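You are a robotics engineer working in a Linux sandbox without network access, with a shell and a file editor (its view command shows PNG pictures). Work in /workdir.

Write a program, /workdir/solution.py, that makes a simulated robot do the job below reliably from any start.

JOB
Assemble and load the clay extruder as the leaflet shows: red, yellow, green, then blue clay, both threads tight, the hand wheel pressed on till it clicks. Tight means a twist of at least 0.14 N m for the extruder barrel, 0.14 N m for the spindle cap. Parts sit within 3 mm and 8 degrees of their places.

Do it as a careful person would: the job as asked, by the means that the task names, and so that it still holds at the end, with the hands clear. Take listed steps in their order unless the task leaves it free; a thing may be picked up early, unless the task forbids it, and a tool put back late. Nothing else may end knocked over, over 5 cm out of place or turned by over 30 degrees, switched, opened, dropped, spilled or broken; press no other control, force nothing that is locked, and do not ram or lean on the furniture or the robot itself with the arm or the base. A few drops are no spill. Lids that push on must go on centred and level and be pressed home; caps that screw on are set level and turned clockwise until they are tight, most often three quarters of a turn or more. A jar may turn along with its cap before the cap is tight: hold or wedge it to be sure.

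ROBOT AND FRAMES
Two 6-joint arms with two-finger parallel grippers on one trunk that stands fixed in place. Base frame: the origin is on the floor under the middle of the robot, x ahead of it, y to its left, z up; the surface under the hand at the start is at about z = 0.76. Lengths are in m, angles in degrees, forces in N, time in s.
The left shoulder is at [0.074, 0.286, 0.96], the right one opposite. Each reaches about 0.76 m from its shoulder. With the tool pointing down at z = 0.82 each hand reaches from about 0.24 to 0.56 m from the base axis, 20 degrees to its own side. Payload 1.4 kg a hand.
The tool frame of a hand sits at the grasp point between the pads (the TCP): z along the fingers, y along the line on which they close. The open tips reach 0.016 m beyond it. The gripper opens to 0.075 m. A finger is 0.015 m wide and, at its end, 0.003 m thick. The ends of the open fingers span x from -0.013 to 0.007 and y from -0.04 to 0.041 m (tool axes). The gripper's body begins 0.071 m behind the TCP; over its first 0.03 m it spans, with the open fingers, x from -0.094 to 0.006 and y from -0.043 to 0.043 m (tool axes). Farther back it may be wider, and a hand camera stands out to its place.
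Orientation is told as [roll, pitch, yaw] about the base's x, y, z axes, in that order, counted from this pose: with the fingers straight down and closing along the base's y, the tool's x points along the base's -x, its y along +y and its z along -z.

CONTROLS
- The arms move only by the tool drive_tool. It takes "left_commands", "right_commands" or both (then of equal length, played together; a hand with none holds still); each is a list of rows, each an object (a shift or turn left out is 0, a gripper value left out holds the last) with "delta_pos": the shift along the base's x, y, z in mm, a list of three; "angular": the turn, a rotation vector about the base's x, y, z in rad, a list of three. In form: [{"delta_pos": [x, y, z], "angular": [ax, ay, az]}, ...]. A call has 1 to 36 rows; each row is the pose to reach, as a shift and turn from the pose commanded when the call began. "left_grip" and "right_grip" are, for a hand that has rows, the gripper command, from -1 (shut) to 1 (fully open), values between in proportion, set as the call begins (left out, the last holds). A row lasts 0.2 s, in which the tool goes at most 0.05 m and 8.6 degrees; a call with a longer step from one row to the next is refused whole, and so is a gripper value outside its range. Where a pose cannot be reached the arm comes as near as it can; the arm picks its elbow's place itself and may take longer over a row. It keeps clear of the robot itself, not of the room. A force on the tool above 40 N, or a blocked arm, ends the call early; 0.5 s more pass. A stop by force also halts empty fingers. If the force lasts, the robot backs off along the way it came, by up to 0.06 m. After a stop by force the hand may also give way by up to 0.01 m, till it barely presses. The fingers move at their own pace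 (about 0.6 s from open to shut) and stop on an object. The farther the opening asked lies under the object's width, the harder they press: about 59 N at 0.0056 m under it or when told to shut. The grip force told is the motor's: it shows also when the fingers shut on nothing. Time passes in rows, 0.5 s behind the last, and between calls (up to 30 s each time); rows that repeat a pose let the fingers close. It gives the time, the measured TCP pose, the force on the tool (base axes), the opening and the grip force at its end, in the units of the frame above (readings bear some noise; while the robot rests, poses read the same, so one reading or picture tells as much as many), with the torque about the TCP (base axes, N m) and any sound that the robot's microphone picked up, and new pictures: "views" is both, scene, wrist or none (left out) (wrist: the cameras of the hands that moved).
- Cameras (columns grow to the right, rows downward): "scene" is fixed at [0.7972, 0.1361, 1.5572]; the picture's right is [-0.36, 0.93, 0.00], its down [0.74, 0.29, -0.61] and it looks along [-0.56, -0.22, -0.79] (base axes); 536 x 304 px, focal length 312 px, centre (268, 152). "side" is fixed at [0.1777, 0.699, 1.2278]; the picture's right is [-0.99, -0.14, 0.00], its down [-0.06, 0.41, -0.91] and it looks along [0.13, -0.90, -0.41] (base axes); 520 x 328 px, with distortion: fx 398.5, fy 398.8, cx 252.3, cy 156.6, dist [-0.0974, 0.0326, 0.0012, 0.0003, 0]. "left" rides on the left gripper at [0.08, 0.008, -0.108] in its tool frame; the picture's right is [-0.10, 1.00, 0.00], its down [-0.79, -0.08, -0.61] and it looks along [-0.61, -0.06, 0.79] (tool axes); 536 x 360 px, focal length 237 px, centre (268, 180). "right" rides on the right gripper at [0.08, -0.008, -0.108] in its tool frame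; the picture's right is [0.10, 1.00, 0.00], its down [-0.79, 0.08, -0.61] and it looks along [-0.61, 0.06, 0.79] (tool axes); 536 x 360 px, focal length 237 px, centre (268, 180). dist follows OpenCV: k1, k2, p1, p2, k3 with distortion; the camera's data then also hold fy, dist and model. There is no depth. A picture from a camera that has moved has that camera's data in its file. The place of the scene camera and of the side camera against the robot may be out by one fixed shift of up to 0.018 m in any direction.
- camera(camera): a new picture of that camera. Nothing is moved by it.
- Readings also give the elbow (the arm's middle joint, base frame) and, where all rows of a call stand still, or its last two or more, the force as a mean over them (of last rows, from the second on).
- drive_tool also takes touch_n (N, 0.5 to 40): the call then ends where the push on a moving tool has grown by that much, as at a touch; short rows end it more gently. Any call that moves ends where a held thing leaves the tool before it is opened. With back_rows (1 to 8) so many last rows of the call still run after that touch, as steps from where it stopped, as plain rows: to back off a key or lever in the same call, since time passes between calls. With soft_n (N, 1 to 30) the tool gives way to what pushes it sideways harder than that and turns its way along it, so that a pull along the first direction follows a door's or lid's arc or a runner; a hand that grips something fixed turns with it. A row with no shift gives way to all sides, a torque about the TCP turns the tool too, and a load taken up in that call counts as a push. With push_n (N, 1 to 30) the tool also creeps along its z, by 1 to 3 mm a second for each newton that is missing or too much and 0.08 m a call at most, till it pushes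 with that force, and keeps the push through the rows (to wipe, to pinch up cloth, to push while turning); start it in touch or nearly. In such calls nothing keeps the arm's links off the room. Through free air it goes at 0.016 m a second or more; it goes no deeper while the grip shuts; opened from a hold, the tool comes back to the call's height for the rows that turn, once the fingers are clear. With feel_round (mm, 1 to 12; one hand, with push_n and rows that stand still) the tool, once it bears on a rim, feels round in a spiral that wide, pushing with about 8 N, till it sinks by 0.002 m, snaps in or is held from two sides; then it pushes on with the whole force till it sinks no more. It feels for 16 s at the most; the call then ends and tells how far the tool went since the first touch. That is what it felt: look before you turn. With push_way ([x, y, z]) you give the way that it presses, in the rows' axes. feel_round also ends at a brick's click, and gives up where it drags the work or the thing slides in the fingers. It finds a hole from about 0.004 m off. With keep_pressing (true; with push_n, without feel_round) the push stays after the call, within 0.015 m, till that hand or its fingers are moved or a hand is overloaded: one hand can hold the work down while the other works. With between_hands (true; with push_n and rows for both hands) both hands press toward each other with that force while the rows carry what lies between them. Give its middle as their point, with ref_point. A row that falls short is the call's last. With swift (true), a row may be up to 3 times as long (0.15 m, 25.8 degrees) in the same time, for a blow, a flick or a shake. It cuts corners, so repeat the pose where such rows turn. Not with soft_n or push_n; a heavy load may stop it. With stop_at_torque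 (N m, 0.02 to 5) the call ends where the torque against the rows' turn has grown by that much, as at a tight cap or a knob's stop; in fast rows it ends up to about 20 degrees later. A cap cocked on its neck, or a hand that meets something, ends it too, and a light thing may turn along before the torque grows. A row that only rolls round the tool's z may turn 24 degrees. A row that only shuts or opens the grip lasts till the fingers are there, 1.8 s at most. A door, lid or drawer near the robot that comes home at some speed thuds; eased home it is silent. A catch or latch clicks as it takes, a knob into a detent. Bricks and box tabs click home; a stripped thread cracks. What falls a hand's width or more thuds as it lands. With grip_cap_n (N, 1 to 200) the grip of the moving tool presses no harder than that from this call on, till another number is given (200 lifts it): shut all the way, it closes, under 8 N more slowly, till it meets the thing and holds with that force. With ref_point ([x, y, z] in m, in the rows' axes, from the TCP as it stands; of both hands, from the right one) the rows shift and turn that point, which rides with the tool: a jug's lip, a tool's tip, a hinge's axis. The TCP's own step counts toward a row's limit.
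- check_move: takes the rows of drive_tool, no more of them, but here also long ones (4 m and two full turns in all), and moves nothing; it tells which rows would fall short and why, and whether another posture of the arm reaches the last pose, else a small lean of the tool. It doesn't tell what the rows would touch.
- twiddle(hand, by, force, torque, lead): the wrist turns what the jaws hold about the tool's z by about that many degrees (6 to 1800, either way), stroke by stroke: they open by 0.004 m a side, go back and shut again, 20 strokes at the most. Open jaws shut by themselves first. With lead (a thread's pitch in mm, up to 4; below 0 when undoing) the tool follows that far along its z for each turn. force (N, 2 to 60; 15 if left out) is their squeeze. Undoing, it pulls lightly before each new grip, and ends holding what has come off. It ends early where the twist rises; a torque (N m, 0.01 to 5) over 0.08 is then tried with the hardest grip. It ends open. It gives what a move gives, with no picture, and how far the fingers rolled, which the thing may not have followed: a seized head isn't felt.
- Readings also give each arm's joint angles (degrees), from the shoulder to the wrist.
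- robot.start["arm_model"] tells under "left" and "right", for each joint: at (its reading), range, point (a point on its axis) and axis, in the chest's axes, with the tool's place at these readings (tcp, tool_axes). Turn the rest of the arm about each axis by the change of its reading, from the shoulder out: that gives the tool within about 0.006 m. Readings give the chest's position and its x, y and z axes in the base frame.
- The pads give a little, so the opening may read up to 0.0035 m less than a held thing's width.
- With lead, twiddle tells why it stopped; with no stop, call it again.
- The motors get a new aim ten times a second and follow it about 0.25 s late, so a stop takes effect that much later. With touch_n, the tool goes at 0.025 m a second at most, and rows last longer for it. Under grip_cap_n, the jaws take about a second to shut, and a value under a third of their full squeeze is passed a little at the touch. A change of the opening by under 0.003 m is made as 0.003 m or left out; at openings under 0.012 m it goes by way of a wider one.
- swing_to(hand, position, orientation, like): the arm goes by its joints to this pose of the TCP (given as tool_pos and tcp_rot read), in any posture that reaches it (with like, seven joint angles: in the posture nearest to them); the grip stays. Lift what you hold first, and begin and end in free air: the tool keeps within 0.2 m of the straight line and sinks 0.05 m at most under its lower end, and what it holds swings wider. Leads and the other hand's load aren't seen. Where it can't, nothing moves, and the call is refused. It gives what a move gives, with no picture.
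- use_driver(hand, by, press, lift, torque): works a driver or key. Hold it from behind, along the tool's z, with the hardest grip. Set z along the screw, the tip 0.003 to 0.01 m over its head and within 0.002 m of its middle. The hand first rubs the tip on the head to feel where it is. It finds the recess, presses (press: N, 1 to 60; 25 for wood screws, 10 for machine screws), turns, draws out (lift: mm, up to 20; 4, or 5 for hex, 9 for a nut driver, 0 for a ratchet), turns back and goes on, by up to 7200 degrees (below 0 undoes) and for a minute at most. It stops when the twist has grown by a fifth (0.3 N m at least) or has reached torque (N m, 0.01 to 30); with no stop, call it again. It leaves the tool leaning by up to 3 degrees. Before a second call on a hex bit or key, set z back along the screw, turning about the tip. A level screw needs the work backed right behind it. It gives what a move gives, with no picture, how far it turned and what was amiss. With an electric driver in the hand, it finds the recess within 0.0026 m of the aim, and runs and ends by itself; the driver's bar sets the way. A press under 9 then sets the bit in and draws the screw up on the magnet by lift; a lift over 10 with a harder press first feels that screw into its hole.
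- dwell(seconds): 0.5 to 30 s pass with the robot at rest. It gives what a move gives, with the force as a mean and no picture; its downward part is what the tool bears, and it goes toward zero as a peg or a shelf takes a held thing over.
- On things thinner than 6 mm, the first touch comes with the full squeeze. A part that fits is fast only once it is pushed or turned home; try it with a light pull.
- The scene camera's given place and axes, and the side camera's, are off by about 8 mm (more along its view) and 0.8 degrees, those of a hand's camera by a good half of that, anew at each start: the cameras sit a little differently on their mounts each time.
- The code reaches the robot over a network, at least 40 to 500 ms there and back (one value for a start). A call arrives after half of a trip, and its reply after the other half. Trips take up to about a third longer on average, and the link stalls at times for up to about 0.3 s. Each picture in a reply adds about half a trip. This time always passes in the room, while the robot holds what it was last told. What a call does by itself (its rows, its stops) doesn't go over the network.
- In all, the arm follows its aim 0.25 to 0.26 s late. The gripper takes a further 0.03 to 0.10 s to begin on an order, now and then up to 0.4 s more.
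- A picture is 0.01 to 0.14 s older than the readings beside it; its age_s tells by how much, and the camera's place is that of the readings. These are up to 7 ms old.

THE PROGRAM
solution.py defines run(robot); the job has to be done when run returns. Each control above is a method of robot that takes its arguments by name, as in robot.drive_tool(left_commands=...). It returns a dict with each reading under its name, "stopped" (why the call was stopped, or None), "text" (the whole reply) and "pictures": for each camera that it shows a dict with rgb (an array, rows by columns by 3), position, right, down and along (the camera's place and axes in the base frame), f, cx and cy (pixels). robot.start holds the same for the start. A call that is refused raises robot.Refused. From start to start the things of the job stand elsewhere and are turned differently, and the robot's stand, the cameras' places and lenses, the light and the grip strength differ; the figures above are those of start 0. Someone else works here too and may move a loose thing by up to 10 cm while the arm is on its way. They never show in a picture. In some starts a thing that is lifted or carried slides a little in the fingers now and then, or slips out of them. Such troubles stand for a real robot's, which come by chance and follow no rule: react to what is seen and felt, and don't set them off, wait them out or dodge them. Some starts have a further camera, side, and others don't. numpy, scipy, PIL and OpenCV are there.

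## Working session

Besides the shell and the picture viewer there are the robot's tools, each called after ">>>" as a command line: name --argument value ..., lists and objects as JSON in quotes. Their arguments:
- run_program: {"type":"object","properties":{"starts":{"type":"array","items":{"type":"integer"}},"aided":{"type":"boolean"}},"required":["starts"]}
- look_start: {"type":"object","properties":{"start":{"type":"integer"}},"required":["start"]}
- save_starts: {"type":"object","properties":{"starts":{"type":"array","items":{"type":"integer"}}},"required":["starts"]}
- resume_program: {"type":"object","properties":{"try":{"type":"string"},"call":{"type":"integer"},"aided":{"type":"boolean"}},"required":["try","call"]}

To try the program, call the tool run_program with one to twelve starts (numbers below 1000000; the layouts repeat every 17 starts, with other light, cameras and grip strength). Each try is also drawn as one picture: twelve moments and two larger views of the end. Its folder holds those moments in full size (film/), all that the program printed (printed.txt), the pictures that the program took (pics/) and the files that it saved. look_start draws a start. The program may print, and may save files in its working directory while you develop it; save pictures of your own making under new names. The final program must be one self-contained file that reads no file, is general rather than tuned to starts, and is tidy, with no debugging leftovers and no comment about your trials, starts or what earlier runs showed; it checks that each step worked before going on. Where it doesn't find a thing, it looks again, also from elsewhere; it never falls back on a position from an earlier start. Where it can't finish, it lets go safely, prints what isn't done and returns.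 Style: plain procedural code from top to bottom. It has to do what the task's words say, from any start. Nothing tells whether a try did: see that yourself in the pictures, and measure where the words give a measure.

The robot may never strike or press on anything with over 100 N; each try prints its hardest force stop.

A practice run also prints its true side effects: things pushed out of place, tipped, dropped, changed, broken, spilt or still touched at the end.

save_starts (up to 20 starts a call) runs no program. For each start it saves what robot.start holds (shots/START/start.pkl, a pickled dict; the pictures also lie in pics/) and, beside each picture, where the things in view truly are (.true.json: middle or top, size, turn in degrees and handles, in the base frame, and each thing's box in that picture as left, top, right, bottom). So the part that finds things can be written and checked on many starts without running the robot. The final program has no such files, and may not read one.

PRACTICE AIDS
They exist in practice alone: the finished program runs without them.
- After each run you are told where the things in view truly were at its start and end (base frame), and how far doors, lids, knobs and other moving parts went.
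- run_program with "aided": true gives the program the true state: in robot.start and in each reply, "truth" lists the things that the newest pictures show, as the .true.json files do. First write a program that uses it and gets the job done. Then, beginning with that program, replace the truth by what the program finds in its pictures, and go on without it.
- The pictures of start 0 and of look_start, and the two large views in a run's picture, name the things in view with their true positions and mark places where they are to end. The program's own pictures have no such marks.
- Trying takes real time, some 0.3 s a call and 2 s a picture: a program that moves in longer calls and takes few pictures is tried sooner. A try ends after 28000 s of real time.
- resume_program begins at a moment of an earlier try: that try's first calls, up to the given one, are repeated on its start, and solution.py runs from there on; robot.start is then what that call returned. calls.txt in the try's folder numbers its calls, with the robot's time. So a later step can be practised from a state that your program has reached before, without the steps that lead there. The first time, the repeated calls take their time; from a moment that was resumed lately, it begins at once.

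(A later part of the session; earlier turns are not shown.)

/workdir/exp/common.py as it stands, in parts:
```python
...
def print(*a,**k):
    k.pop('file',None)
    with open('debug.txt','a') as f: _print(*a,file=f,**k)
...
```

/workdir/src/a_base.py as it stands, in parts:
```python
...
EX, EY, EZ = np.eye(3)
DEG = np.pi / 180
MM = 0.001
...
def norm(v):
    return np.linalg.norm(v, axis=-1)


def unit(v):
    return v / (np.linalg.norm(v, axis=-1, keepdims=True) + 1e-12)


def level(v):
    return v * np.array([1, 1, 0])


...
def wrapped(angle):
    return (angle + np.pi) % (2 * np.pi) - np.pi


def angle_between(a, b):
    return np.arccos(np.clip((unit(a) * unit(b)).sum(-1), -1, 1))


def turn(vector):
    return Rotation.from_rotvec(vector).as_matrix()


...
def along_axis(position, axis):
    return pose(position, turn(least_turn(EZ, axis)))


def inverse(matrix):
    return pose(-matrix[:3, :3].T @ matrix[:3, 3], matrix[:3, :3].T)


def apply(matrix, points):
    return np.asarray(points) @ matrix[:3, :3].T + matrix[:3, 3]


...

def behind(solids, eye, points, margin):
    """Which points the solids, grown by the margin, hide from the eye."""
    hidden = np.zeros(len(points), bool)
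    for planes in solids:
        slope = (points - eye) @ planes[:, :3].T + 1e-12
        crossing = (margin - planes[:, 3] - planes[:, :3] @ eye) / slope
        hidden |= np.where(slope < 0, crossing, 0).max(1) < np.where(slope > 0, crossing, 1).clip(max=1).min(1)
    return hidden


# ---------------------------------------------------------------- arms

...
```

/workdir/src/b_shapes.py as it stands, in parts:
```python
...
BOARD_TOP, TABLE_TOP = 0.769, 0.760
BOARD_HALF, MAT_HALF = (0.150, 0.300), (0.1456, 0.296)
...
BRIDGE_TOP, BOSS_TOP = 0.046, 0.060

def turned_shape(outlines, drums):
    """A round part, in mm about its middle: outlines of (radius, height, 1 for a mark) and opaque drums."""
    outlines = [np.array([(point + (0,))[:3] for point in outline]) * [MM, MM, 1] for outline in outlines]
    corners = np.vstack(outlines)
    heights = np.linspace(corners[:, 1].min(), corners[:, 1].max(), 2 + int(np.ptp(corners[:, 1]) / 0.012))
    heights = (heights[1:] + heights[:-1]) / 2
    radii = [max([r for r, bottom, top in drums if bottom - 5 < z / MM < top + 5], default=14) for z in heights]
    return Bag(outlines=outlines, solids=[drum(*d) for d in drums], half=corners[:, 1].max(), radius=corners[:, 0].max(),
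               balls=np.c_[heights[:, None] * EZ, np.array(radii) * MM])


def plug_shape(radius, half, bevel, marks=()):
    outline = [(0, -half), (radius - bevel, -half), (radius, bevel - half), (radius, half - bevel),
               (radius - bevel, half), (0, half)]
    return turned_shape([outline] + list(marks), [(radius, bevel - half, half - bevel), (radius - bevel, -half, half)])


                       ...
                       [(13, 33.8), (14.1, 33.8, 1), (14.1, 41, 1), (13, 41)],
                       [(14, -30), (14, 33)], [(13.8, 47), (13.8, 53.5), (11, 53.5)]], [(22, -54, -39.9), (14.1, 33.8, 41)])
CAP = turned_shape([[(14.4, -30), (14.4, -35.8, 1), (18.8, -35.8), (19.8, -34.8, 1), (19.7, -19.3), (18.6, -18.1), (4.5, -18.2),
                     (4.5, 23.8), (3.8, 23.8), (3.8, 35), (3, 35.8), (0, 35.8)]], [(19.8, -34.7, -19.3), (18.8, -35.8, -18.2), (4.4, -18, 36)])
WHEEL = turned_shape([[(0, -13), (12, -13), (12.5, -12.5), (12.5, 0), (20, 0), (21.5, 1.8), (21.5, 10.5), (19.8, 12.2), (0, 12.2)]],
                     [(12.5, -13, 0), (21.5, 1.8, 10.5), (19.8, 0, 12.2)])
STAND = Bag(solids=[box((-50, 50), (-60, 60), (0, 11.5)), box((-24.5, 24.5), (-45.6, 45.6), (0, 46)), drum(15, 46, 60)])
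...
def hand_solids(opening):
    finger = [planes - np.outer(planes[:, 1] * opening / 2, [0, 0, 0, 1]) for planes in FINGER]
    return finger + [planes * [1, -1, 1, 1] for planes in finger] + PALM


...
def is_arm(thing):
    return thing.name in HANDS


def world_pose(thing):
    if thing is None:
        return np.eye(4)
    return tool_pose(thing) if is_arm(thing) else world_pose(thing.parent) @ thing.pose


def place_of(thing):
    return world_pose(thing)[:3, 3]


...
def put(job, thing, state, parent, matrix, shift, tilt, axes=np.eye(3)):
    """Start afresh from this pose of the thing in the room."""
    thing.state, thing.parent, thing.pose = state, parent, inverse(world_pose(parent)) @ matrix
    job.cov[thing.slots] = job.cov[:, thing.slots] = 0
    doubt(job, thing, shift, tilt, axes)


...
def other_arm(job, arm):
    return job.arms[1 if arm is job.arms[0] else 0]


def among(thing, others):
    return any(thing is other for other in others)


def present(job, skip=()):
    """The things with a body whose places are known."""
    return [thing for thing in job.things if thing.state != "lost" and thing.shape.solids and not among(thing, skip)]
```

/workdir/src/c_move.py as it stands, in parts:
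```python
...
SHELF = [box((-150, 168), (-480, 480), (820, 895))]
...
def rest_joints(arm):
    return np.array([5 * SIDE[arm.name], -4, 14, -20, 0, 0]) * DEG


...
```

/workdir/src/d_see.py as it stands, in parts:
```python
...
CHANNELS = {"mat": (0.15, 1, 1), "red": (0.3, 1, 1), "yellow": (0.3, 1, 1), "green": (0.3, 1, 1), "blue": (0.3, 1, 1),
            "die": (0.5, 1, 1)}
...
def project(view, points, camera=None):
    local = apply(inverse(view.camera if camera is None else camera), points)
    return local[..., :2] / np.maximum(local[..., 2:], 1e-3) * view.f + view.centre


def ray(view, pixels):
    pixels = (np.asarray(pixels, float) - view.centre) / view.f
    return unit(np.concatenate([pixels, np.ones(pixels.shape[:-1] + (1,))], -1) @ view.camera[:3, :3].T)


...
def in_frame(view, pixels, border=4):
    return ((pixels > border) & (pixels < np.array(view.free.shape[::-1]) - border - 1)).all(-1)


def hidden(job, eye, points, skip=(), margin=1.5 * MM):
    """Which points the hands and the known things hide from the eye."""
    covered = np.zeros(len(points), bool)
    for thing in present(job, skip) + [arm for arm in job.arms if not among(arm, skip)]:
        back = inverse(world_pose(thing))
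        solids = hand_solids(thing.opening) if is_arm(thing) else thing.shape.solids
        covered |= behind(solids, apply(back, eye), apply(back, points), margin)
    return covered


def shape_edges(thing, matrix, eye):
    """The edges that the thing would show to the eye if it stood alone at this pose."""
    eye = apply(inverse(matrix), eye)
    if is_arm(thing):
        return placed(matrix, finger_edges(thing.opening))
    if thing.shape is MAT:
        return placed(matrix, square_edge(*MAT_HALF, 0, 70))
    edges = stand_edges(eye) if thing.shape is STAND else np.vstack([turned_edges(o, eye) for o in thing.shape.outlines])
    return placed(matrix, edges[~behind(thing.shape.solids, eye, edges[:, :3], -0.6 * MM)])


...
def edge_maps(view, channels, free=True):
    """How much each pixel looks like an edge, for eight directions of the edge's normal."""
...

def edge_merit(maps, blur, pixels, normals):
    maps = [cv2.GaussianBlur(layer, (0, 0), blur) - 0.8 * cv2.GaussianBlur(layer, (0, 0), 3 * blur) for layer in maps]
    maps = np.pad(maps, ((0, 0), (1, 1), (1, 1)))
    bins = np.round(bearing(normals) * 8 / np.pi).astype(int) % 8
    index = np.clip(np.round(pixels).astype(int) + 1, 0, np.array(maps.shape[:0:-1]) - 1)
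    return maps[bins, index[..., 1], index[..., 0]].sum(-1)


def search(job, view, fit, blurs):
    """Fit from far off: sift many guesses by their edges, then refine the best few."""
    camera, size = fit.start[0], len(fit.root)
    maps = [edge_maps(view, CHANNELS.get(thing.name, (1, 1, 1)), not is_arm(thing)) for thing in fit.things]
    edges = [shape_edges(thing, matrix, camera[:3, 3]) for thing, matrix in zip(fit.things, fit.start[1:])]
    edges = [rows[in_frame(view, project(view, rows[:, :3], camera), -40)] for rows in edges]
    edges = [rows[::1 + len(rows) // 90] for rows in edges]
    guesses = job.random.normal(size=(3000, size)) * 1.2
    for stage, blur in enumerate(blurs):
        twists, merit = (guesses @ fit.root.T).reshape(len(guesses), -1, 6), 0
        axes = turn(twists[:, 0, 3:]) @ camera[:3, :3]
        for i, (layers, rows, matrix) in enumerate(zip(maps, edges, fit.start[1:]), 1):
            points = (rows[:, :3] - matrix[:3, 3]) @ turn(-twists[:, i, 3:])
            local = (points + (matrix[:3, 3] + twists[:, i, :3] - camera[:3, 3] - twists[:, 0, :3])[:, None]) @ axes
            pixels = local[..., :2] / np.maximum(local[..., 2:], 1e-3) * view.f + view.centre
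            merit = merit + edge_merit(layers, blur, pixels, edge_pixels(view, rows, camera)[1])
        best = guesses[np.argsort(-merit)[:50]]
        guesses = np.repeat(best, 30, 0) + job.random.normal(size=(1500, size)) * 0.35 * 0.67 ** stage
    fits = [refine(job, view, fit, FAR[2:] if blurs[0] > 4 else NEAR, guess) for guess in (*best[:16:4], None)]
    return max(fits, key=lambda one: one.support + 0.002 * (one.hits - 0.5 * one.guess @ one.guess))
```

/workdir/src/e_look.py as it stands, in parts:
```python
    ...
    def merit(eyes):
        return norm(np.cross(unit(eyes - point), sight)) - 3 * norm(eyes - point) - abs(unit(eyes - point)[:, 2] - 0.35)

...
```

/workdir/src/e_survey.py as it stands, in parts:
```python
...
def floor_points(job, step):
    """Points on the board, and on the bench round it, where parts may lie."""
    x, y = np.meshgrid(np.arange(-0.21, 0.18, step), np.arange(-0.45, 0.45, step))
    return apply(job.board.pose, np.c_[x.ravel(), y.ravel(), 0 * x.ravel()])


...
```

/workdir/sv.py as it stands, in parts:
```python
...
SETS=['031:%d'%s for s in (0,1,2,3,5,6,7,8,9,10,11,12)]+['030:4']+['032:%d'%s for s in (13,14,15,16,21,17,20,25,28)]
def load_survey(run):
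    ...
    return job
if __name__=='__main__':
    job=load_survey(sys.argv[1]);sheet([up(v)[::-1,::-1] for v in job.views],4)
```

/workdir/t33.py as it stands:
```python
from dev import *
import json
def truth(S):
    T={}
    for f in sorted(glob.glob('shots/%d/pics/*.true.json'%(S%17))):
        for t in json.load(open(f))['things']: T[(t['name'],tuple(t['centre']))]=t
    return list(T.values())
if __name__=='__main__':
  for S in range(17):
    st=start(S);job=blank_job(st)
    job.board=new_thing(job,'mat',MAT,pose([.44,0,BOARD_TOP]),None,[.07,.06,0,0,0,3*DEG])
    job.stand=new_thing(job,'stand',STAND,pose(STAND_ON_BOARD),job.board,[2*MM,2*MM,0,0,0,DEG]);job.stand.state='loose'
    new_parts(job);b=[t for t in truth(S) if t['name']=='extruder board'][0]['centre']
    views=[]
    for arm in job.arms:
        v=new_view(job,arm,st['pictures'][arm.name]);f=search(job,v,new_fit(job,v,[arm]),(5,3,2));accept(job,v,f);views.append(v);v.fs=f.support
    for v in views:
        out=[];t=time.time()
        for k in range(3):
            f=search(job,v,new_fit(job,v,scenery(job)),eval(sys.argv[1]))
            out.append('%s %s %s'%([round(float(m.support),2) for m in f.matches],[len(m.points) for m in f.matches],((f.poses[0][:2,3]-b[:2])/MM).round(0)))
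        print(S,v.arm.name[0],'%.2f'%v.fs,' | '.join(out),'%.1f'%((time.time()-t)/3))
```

View /workdir/v/a.png

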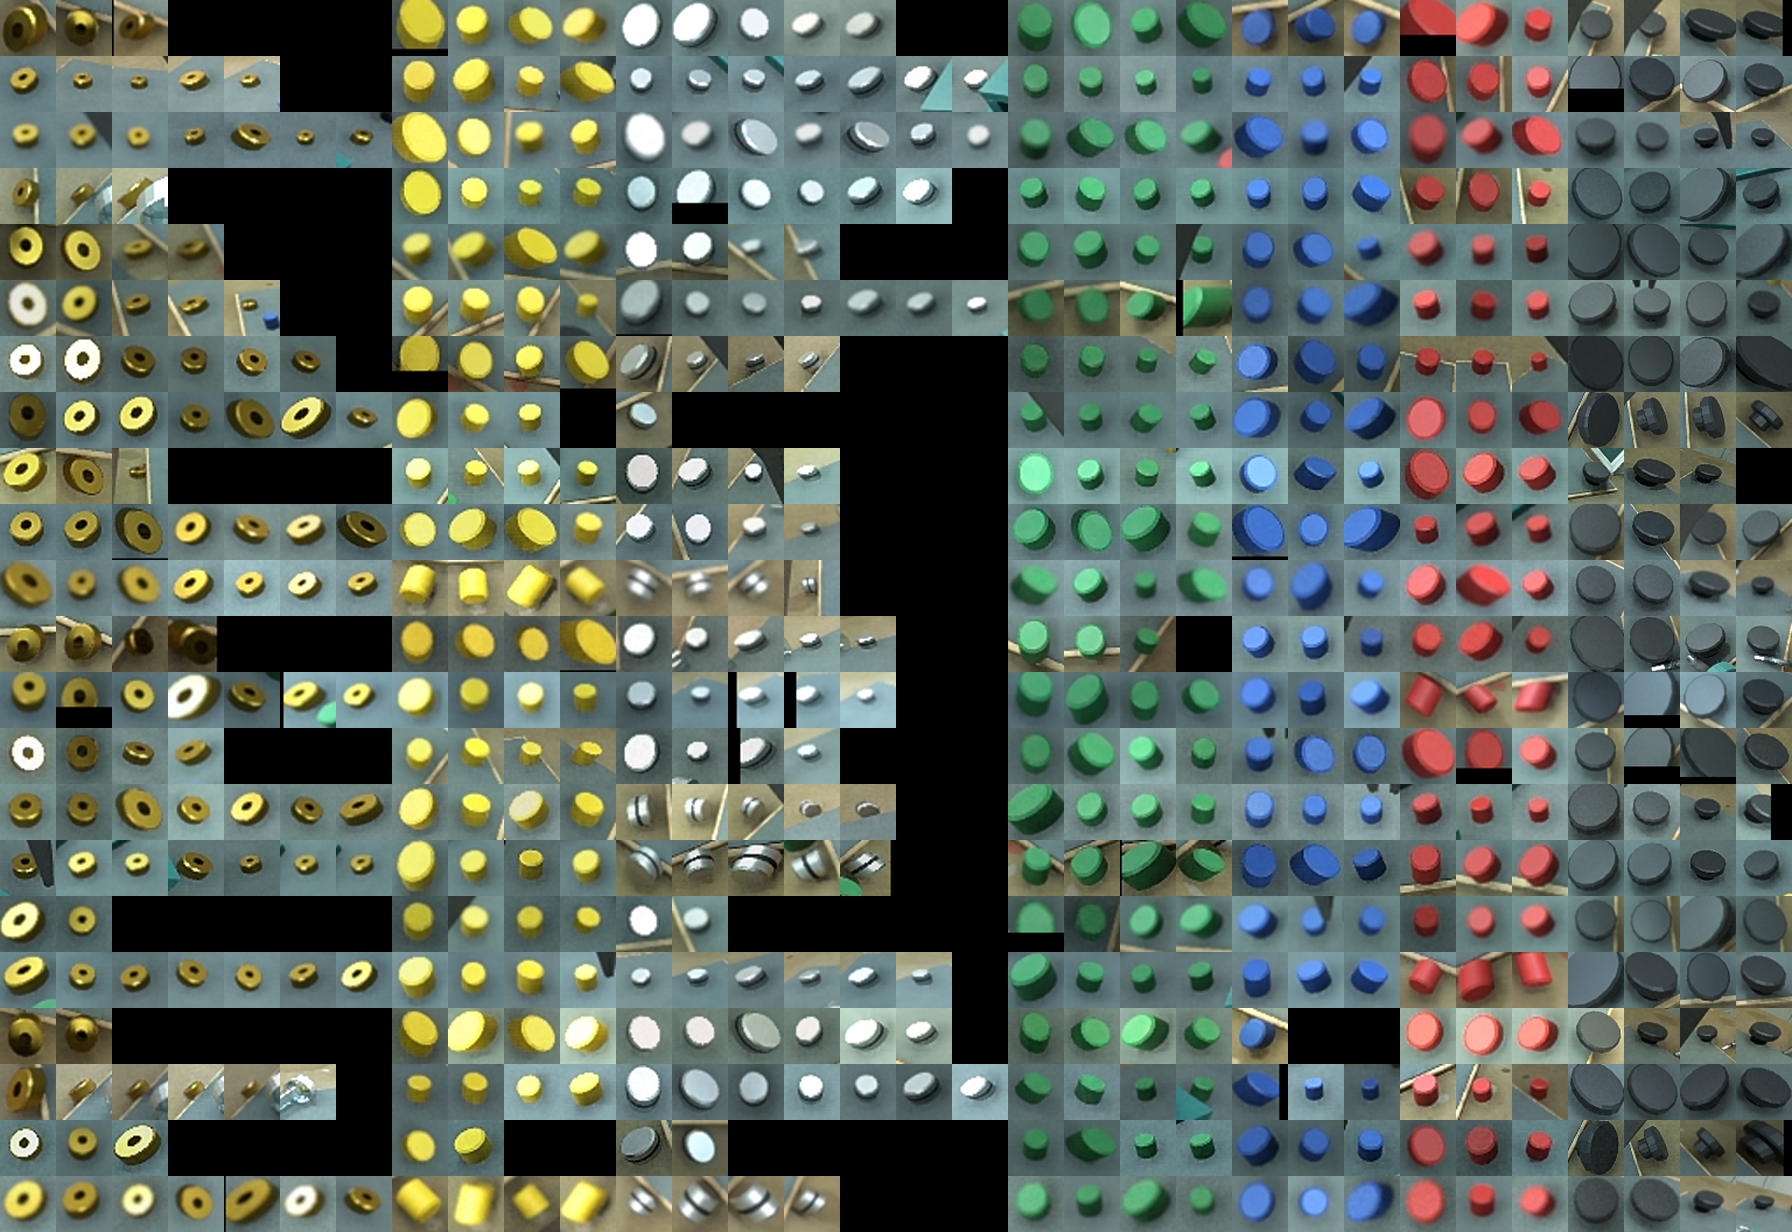

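```bash
cd /workdir; python - <<'E'
s=open('src/a_base.py').read()
a=s.index('def behind(');b=s.index('# ---------------------------------------------------------------- arms')
s=s[:a]+'''def free_share(solids, eye, points, margin):
    """How much of the way from the eye to each point lies before the solids, grown by the margin."""
    shares = np.ones(len(points))
    for planes in solids:
        slope = (points - eye) @ planes[:, :3].T + 1e-12
        crossing = (margin - planes[:, 3] - planes[:, :3] @ eye) / slope
        entry = np.where(slope < 0, crossing, 0).max(1)
        shares = np.where(entry < np.minimum(np.where(slope > 0, crossing, 1).min(1), shares), entry, shares)
    return shares


'''+s[b:]
open('src/a_base.py','w').write(s)
s=open('src/d_see.py').read()
a=s.index('def hidden(');b=s.index('def shape_edges')
s=s[:a]+'''def sight_share(job, eye, points, skip=(), margin=1.5 * MM):
    """How much of the way from the eye to each point is not barred by the robot and the known things."""
    shares = free_share(SHELF, eye, points, margin)
    for thing in present(job, skip) + [arm for arm in job.arms if not among(arm, skip)]:
        back = inverse(world_pose(thing))
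        solids = hand_solids(thing.opening) if is_arm(thing) else thing.shape.solids
        shares = np.minimum(shares, free_share(solids, apply(back, eye), apply(back, points), margin))
    return shares


def hidden(job, eye, points, skip=(), margin=1.5 * MM):
    return sight_share(job, eye, points, skip, margin) < 1


'''+s[b:]
s=s.replace("edges[~behind(thing.shape.solids, eye, edges[:, :3], -0.6 * MM)]","edges[free_share(thing.shape.solids, eye, edges[:, :3], -0.6 * MM) == 1]")
s=s.replace('''def edge_merit(maps, blur, pixels, normals):
    maps = [cv2.GaussianBlur(layer, (0, 0), blur) - 0.8 * cv2.GaussianBlur(layer, (0, 0), 3 * blur) for layer in maps]
    maps = np.pad(maps, ((0, 0), (1, 1), (1, 1)))
''','''def softened(maps, blur):
    """Edge maps that draw from farther off, with clutter damped and a blank border."""
    maps = [cv2.GaussianBlur(layer, (0, 0), blur) - 0.8 * cv2.GaussianBlur(layer, (0, 0), 3 * blur) for layer in maps]
    return np.pad(maps, ((0, 0), (1, 1), (1, 1)))


def edge_merit(maps, pixels, normals):
''').replace("edge_merit(layers, blur, pixels,","edge_merit(softened(layers, blur), pixels,")
open('src/d_see.py','w').write(s)
E
cat > src/e_t_find.py <<'E'
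# ---------------------------------------------------------------- finding the parts

HUES = {"red": (358, 16, 0.4), "yellow": (55, 11, 0.5), "green": (138, 17, 0.35), "blue": (223, 13, 0.35),
        "cap": (176, 14, 0.33), "die": (47, 13, 0.45)}
SOUGHT_FIRST = ("red", "green", "blue", "cap", "wheel", "barrel", "yellow", "die", "piston")


def floor_under(job, points):
    """The height of the bench, the board or the stand at these places."""
    on_board, on_stand = (abs(apply(inverse(world_pose(thing)), points)[..., :2]) for thing in (job.board, job.stand))
    return np.select([(on_stand < [0.0245, 0.0456]).all(-1), (on_stand < [0.05, 0.06]).all(-1), (on_board < BOARD_HALF).all(-1)],
                     [BOARD_TOP + BRIDGE_TOP, BOARD_TOP + 0.0115, BOARD_TOP], TABLE_TOP)


def dropped(job, shape, places, axes):
    """The middles of a shape with these axes that is let down at these places till it touches."""
    down = unit(axes * axes[:, 2:] - EZ + 1e-6 * EX)
    aside = np.cross(axes, down)
    rings = np.array([(r * np.cos(a), r * np.sin(a), z) for r, z in shape.rims for a in np.arange(8) * np.pi / 4])
    points = rings @ np.stack([down, aside, axes], 1) + level(places)[:, None]
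    return level(places) + EZ * (floor_under(job, points) - points[..., 2]).max(1)[:, None]


def keep_view(job, view):
    """Ready a fitted view for seeking parts: its place over the board, and how far it sees at each pixel."""
    rows, columns = np.indices(view.free[::4, ::4].shape)
    eye = view.camera[:3, 3]
    ends = eye + ray(view, 4 * np.c_[columns.ravel(), rows.ravel()])
    loose = [part for part in job.parts if part.state == "loose"]
    view.depth = sight_share(job, eye, ends, loose, 3 * MM).reshape(rows.shape) * view.free[::4, ::4]
    view.on_board = inverse(job.board.pose) @ view.camera
    return view


def colour_map(view, name):
    """How much each pixel has the colour of this part."""
    hue, saturation, value = cv2.split(cv2.cvtColor(cv2.GaussianBlur(view.rgb, (0, 0), 0.8), cv2.COLOR_RGB2HSV))
    if name in HUES:
        middle, spread, least = HUES[name]
        likeness = np.exp(-(wrapped((hue - middle) * DEG) / (spread * DEG)) ** 4) * np.clip((saturation - least) / 0.15 + 0.5, 0, 1)
    else:
        likeness = np.clip((0.42 - saturation) / 0.15, 0, 1)
    return cv2.GaussianBlur(likeness, (0, 0), 1.5)


def outline_table(part):
    """The part's edges as seen from each elevation, with the eye on its +x side."""
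    table = []
    for elevation in np.arange(-90, 91, 6) * DEG:
        edges = shape_edges(part, np.eye(4), 0.25 * np.array([np.cos(elevation) + 1e-3, 0, np.sin(elevation)]))
        table.append(edges[np.linspace(0, len(edges) - 1, 48).round().astype(int)])
    return np.array(table, np.float32)


def pose_merits(job, views, part, table, blur, centres, axes):
    """How well the part at each pose would match the outlines and colours in the views."""
    total, weights = np.zeros(len(centres)), np.full(len(centres), 0.3)
    for view in views:
        camera = job.board.pose @ view.on_board
        hearts = centres + axes * part.shape.heart
        pixels, distance = project(view, hearts, camera), norm(hearts - camera[:3, 3])
        seen = np.flatnonzero(in_frame(view, pixels, 8))
        columns, rows = pixels[seen].round().astype(int).T
        open_ = view.depth[rows // 4, columns // 4] > distance[seen] - 0.01
        colour = view.colours[rows, columns][open_]
        seen = seen[open_]
        weight = np.minimum(0.25 / distance[seen], 1.5) ** 2
        weights[seen] += weight
        likely = colour > 0.05
        seen, colour, weight = seen[likely], colour[likely], weight[likely]
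        sight = unit(camera[:3, 3] - centres[seen])
        rise = (sight * axes[seen]).sum(1)
        front = unit(sight - rise[:, None] * axes[seen])
        frames_ = (np.stack([front, np.cross(axes[seen], front), axes[seen]], 1) @ camera[:3, :3]).astype(np.float32)
        edges = table[np.round(np.arcsin(rise.clip(-1, 1)) / (6 * DEG)).astype(int) + 15]
        points = edges[..., :3] @ frames_ + apply(inverse(camera), centres[seen])[:, None].astype(np.float32)
        flat, tangents = points[..., :2] / points[..., 2:], edges[..., 3:] @ frames_
        normals = (tangents[..., :2] - flat * tangents[..., 2:])[..., ::-1] * np.float32([1, -1])
        outline = edge_merit(softened(view.edges, blur), flat * view.f + np.float32(view.centre), normals) / 48 * (blur + 0.8)
        total[seen] += weight * (outline + 0.1) * np.minimum(0.3 + colour, 1)
    return total / weights


def seek(job, views, part, places, spread):
    """The resting pose round these places that the views bear out best, and its merit."""
    table, random = outline_table(part), job.random
    for view in views:
        view.edges, view.colours = edge_maps(view, CHANNELS.get(part.name, (1, 1, 1))), colour_map(view, part.name)
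    count = max(len(places) * (24 if part.screws else 8), 6000)
    places = places[np.arange(count) % len(places)] + random.uniform(-spread, spread, (count, 3))
    tilts = np.where(random.random(count) < 0.75, part.rest_tilt, random.choice(np.arange(0, 181, 30), count) * DEG)
    axes = turn(np.outer(random.uniform(0, 2 * np.pi, count), EZ)) @ turn(np.outer(tilts, EY)) @ EZ[:, None]
    axes = axes[..., 0]
    for stage, blur in enumerate((2.5, 2, 1.5, 1.2, 1, 0.8, 0.8)):
        centres = dropped(job, part.shape, places, axes)
        merits = pose_merits(job, views, part, table, blur, centres, axes)
        merits[norm(level(centres - place_of(job.stand))) < 0.022] = -1
        for thing in present(job, [part, job.stand]):
            gaps = norm(centres[:, None] - apply(world_pose(thing), thing.shape.balls[:, :3])) - thing.shape.balls[:, 3]
            merits[gaps.min(1) < 4 * MM] = -1
        order = np.argsort(-merits)[:3000]
        cells = np.c_[centres / (0.012 * 0.75 ** stage), axes * 1.5 / 0.75 ** stage][order].round()
        best = order[np.sort(np.unique(cells, axis=0, return_index=True)[1])][:int(120 * 0.65 ** stage)]
        kin = best[np.arange(3000) % len(best)]
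        steps = random.normal(size=(3000, 6)) * 0.68 ** stage * (np.arange(3000) >= len(best))[:, None]
        winner = centres[best[0]], axes[best[0]], merits[best[0]]
        places, axes = centres[kin] + steps[:, :3] * 0.004, unit(axes[kin] + steps[:, 3:] * 0.006 / part.shape.half ** 0.8 * 0.4)
    return along_axis(*winner[:2]), winner[2]
E
python - <<'E'
s=open('/workdir/src/b_shapes.py').read()
s=s.replace("def turned_shape(outlines, drums):","def turned_shape(outlines, drums, rims, heart=0):")
s=s.replace('''(radius, height, 1 for a mark) and opaque drums."""''','''(radius, height, 1 for a mark), opaque drums,
    the rims on which it can rest, and the height at which it shows its colour."""''')
s=s.replace("balls=np.c_[heights[:, None] * EZ, np.array(radii) * MM])","balls=np.c_[heights[:, None] * EZ, np.array(radii) * MM], rims=np.array(rims) * MM, heart=heart * MM)")
s=s.replace("(radius - bevel, -half, half)])","(radius - bevel, -half, half)],\n                        [(radius, -half), (radius, half)])")
s=s.replace("[(22, -54, -39.9), (14.1, 33.8, 41)])","[(22, -54, -39.9), (14.1, 33.8, 41)],\n                      [(22, -54), (22, -40)] + [(14, z) for z in range(-26, 55, 16)], -47)")
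s=s.replace("(18.8, -35.8, -18.2), (4.4, -18, 36)])","(18.8, -35.8, -18.2), (4.4, -18, 36)],\n                   [(19.8, -35.8), (19.8, -18.5), (4.5, 0), (4.5, 12), (4.5, 24), (3.8, 35.8)], -27)")
s=s.replace("(19.8, 0, 12.2)])","(19.8, 0, 12.2)], [(12.5, -13), (21.5, 1), (21.5, 12.2)], 6)")
open('/workdir/src/b_shapes.py','w').write(s)
E
cat > t36.py <<'E'
from sv import *
def prep(run):
    job=load_survey(run)
    for v in job.views:
        q=v.arm.q;v.arm.q=rest_joints(v.arm);o=other_arm(job,v.arm);o.q=rest_joints(o)
        rows, columns = np.indices(v.free[::4, ::4].shape);eye=v.camera[:3,3]
        v.depth=sight_share(job,eye,eye+ray(v,4*np.c_[columns.ravel(),rows.ravel()]),job.arms,3*MM).reshape(rows.shape)*v.free[::4,::4]
    return job
if __name__=='__main__':
  for run in SETS[int(sys.argv[1])::int(sys.argv[2])]:
    job=prep(run);out=[];t=time.time();P=floor_points(job,.008)
    for name in SOUGHT_FIRST:
        part=getattr(job,name);m,merit=seek(job,job.views,part,P,.004);put(job,part,'loose',job.board,m,MM,DEG)
        c,tilt=job.true[name];tl=angle_between(m[:3,2],EZ)/DEG
        if part.plug: tl=min(tl,180-tl)
        e=norm(m[:3,3]-c)/MM
        out.append('%s%s %.2f %2.0f %3.0f'%('*' if e>8 else ' ',name[:3],merit,e,tl-tilt))
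    print(run.ljust(6),'|'.join(out),'%.0fs'%(time.time()-t),flush=True)
E
export OMP_NUM_THREADS=1 OPENBLAS_NUM_THREADS=1; python t36.py 0 8 & python t36.py 3 8; wait
```

```text
031:0   red 0.60  2   5| gre 0.63  1   1| blu 0.56  2   5| cap 0.45  1  -0| whe 0.39  0   2| bar 0.37  2  -0| yel 0.56  2   1| die 0.51  2   2| pis 0.52  3  20 28s
031:3   red 0.61  1   8| gre 0.64  1   5| blu 0.61  0   4| cap 0.40  1   1| whe 0.50  0   1| bar 0.40  0  -0| yel 0.61  1   3| die 0.50  3   4| pis 0.53  2  16 28s
031:9   red 0.63  1   6| gre 0.64  1   7| blu 0.50  1   2| cap 0.44  2  -2| whe 0.39  1   3| bar 0.37  2   2| yel 0.55  2   4| die 0.51  1   4| pis 0.50  3  18 31s
031:12  red 0.61  2   9| gre 0.61  0   3| blu 0.62  1   2| cap 0.44  2   2| whe 0.44  1   3|*bar 0.23 404   5| yel 0.61  1   2| die 0.48  0  -0| pis 0.50  4  23 31s
032:16  red 0.61  1   2| gre 0.58  1   5| blu 0.56  2   4| cap 0.40  1  -3| whe 0.46  0   1| bar 0.33  1   0| yel 0.59  2   0| die 0.53  4  18| pis 0.55  3  18 30s
032:20  red 0.63  1   8| gre 0.66  1   5| blu 0.63  1   5| cap 0.34  1   1| whe 0.52  0   1| bar 0.37  1  -0| yel 0.56  3   0| die 0.55  1   2| pis 0.53  3  20 32s
```

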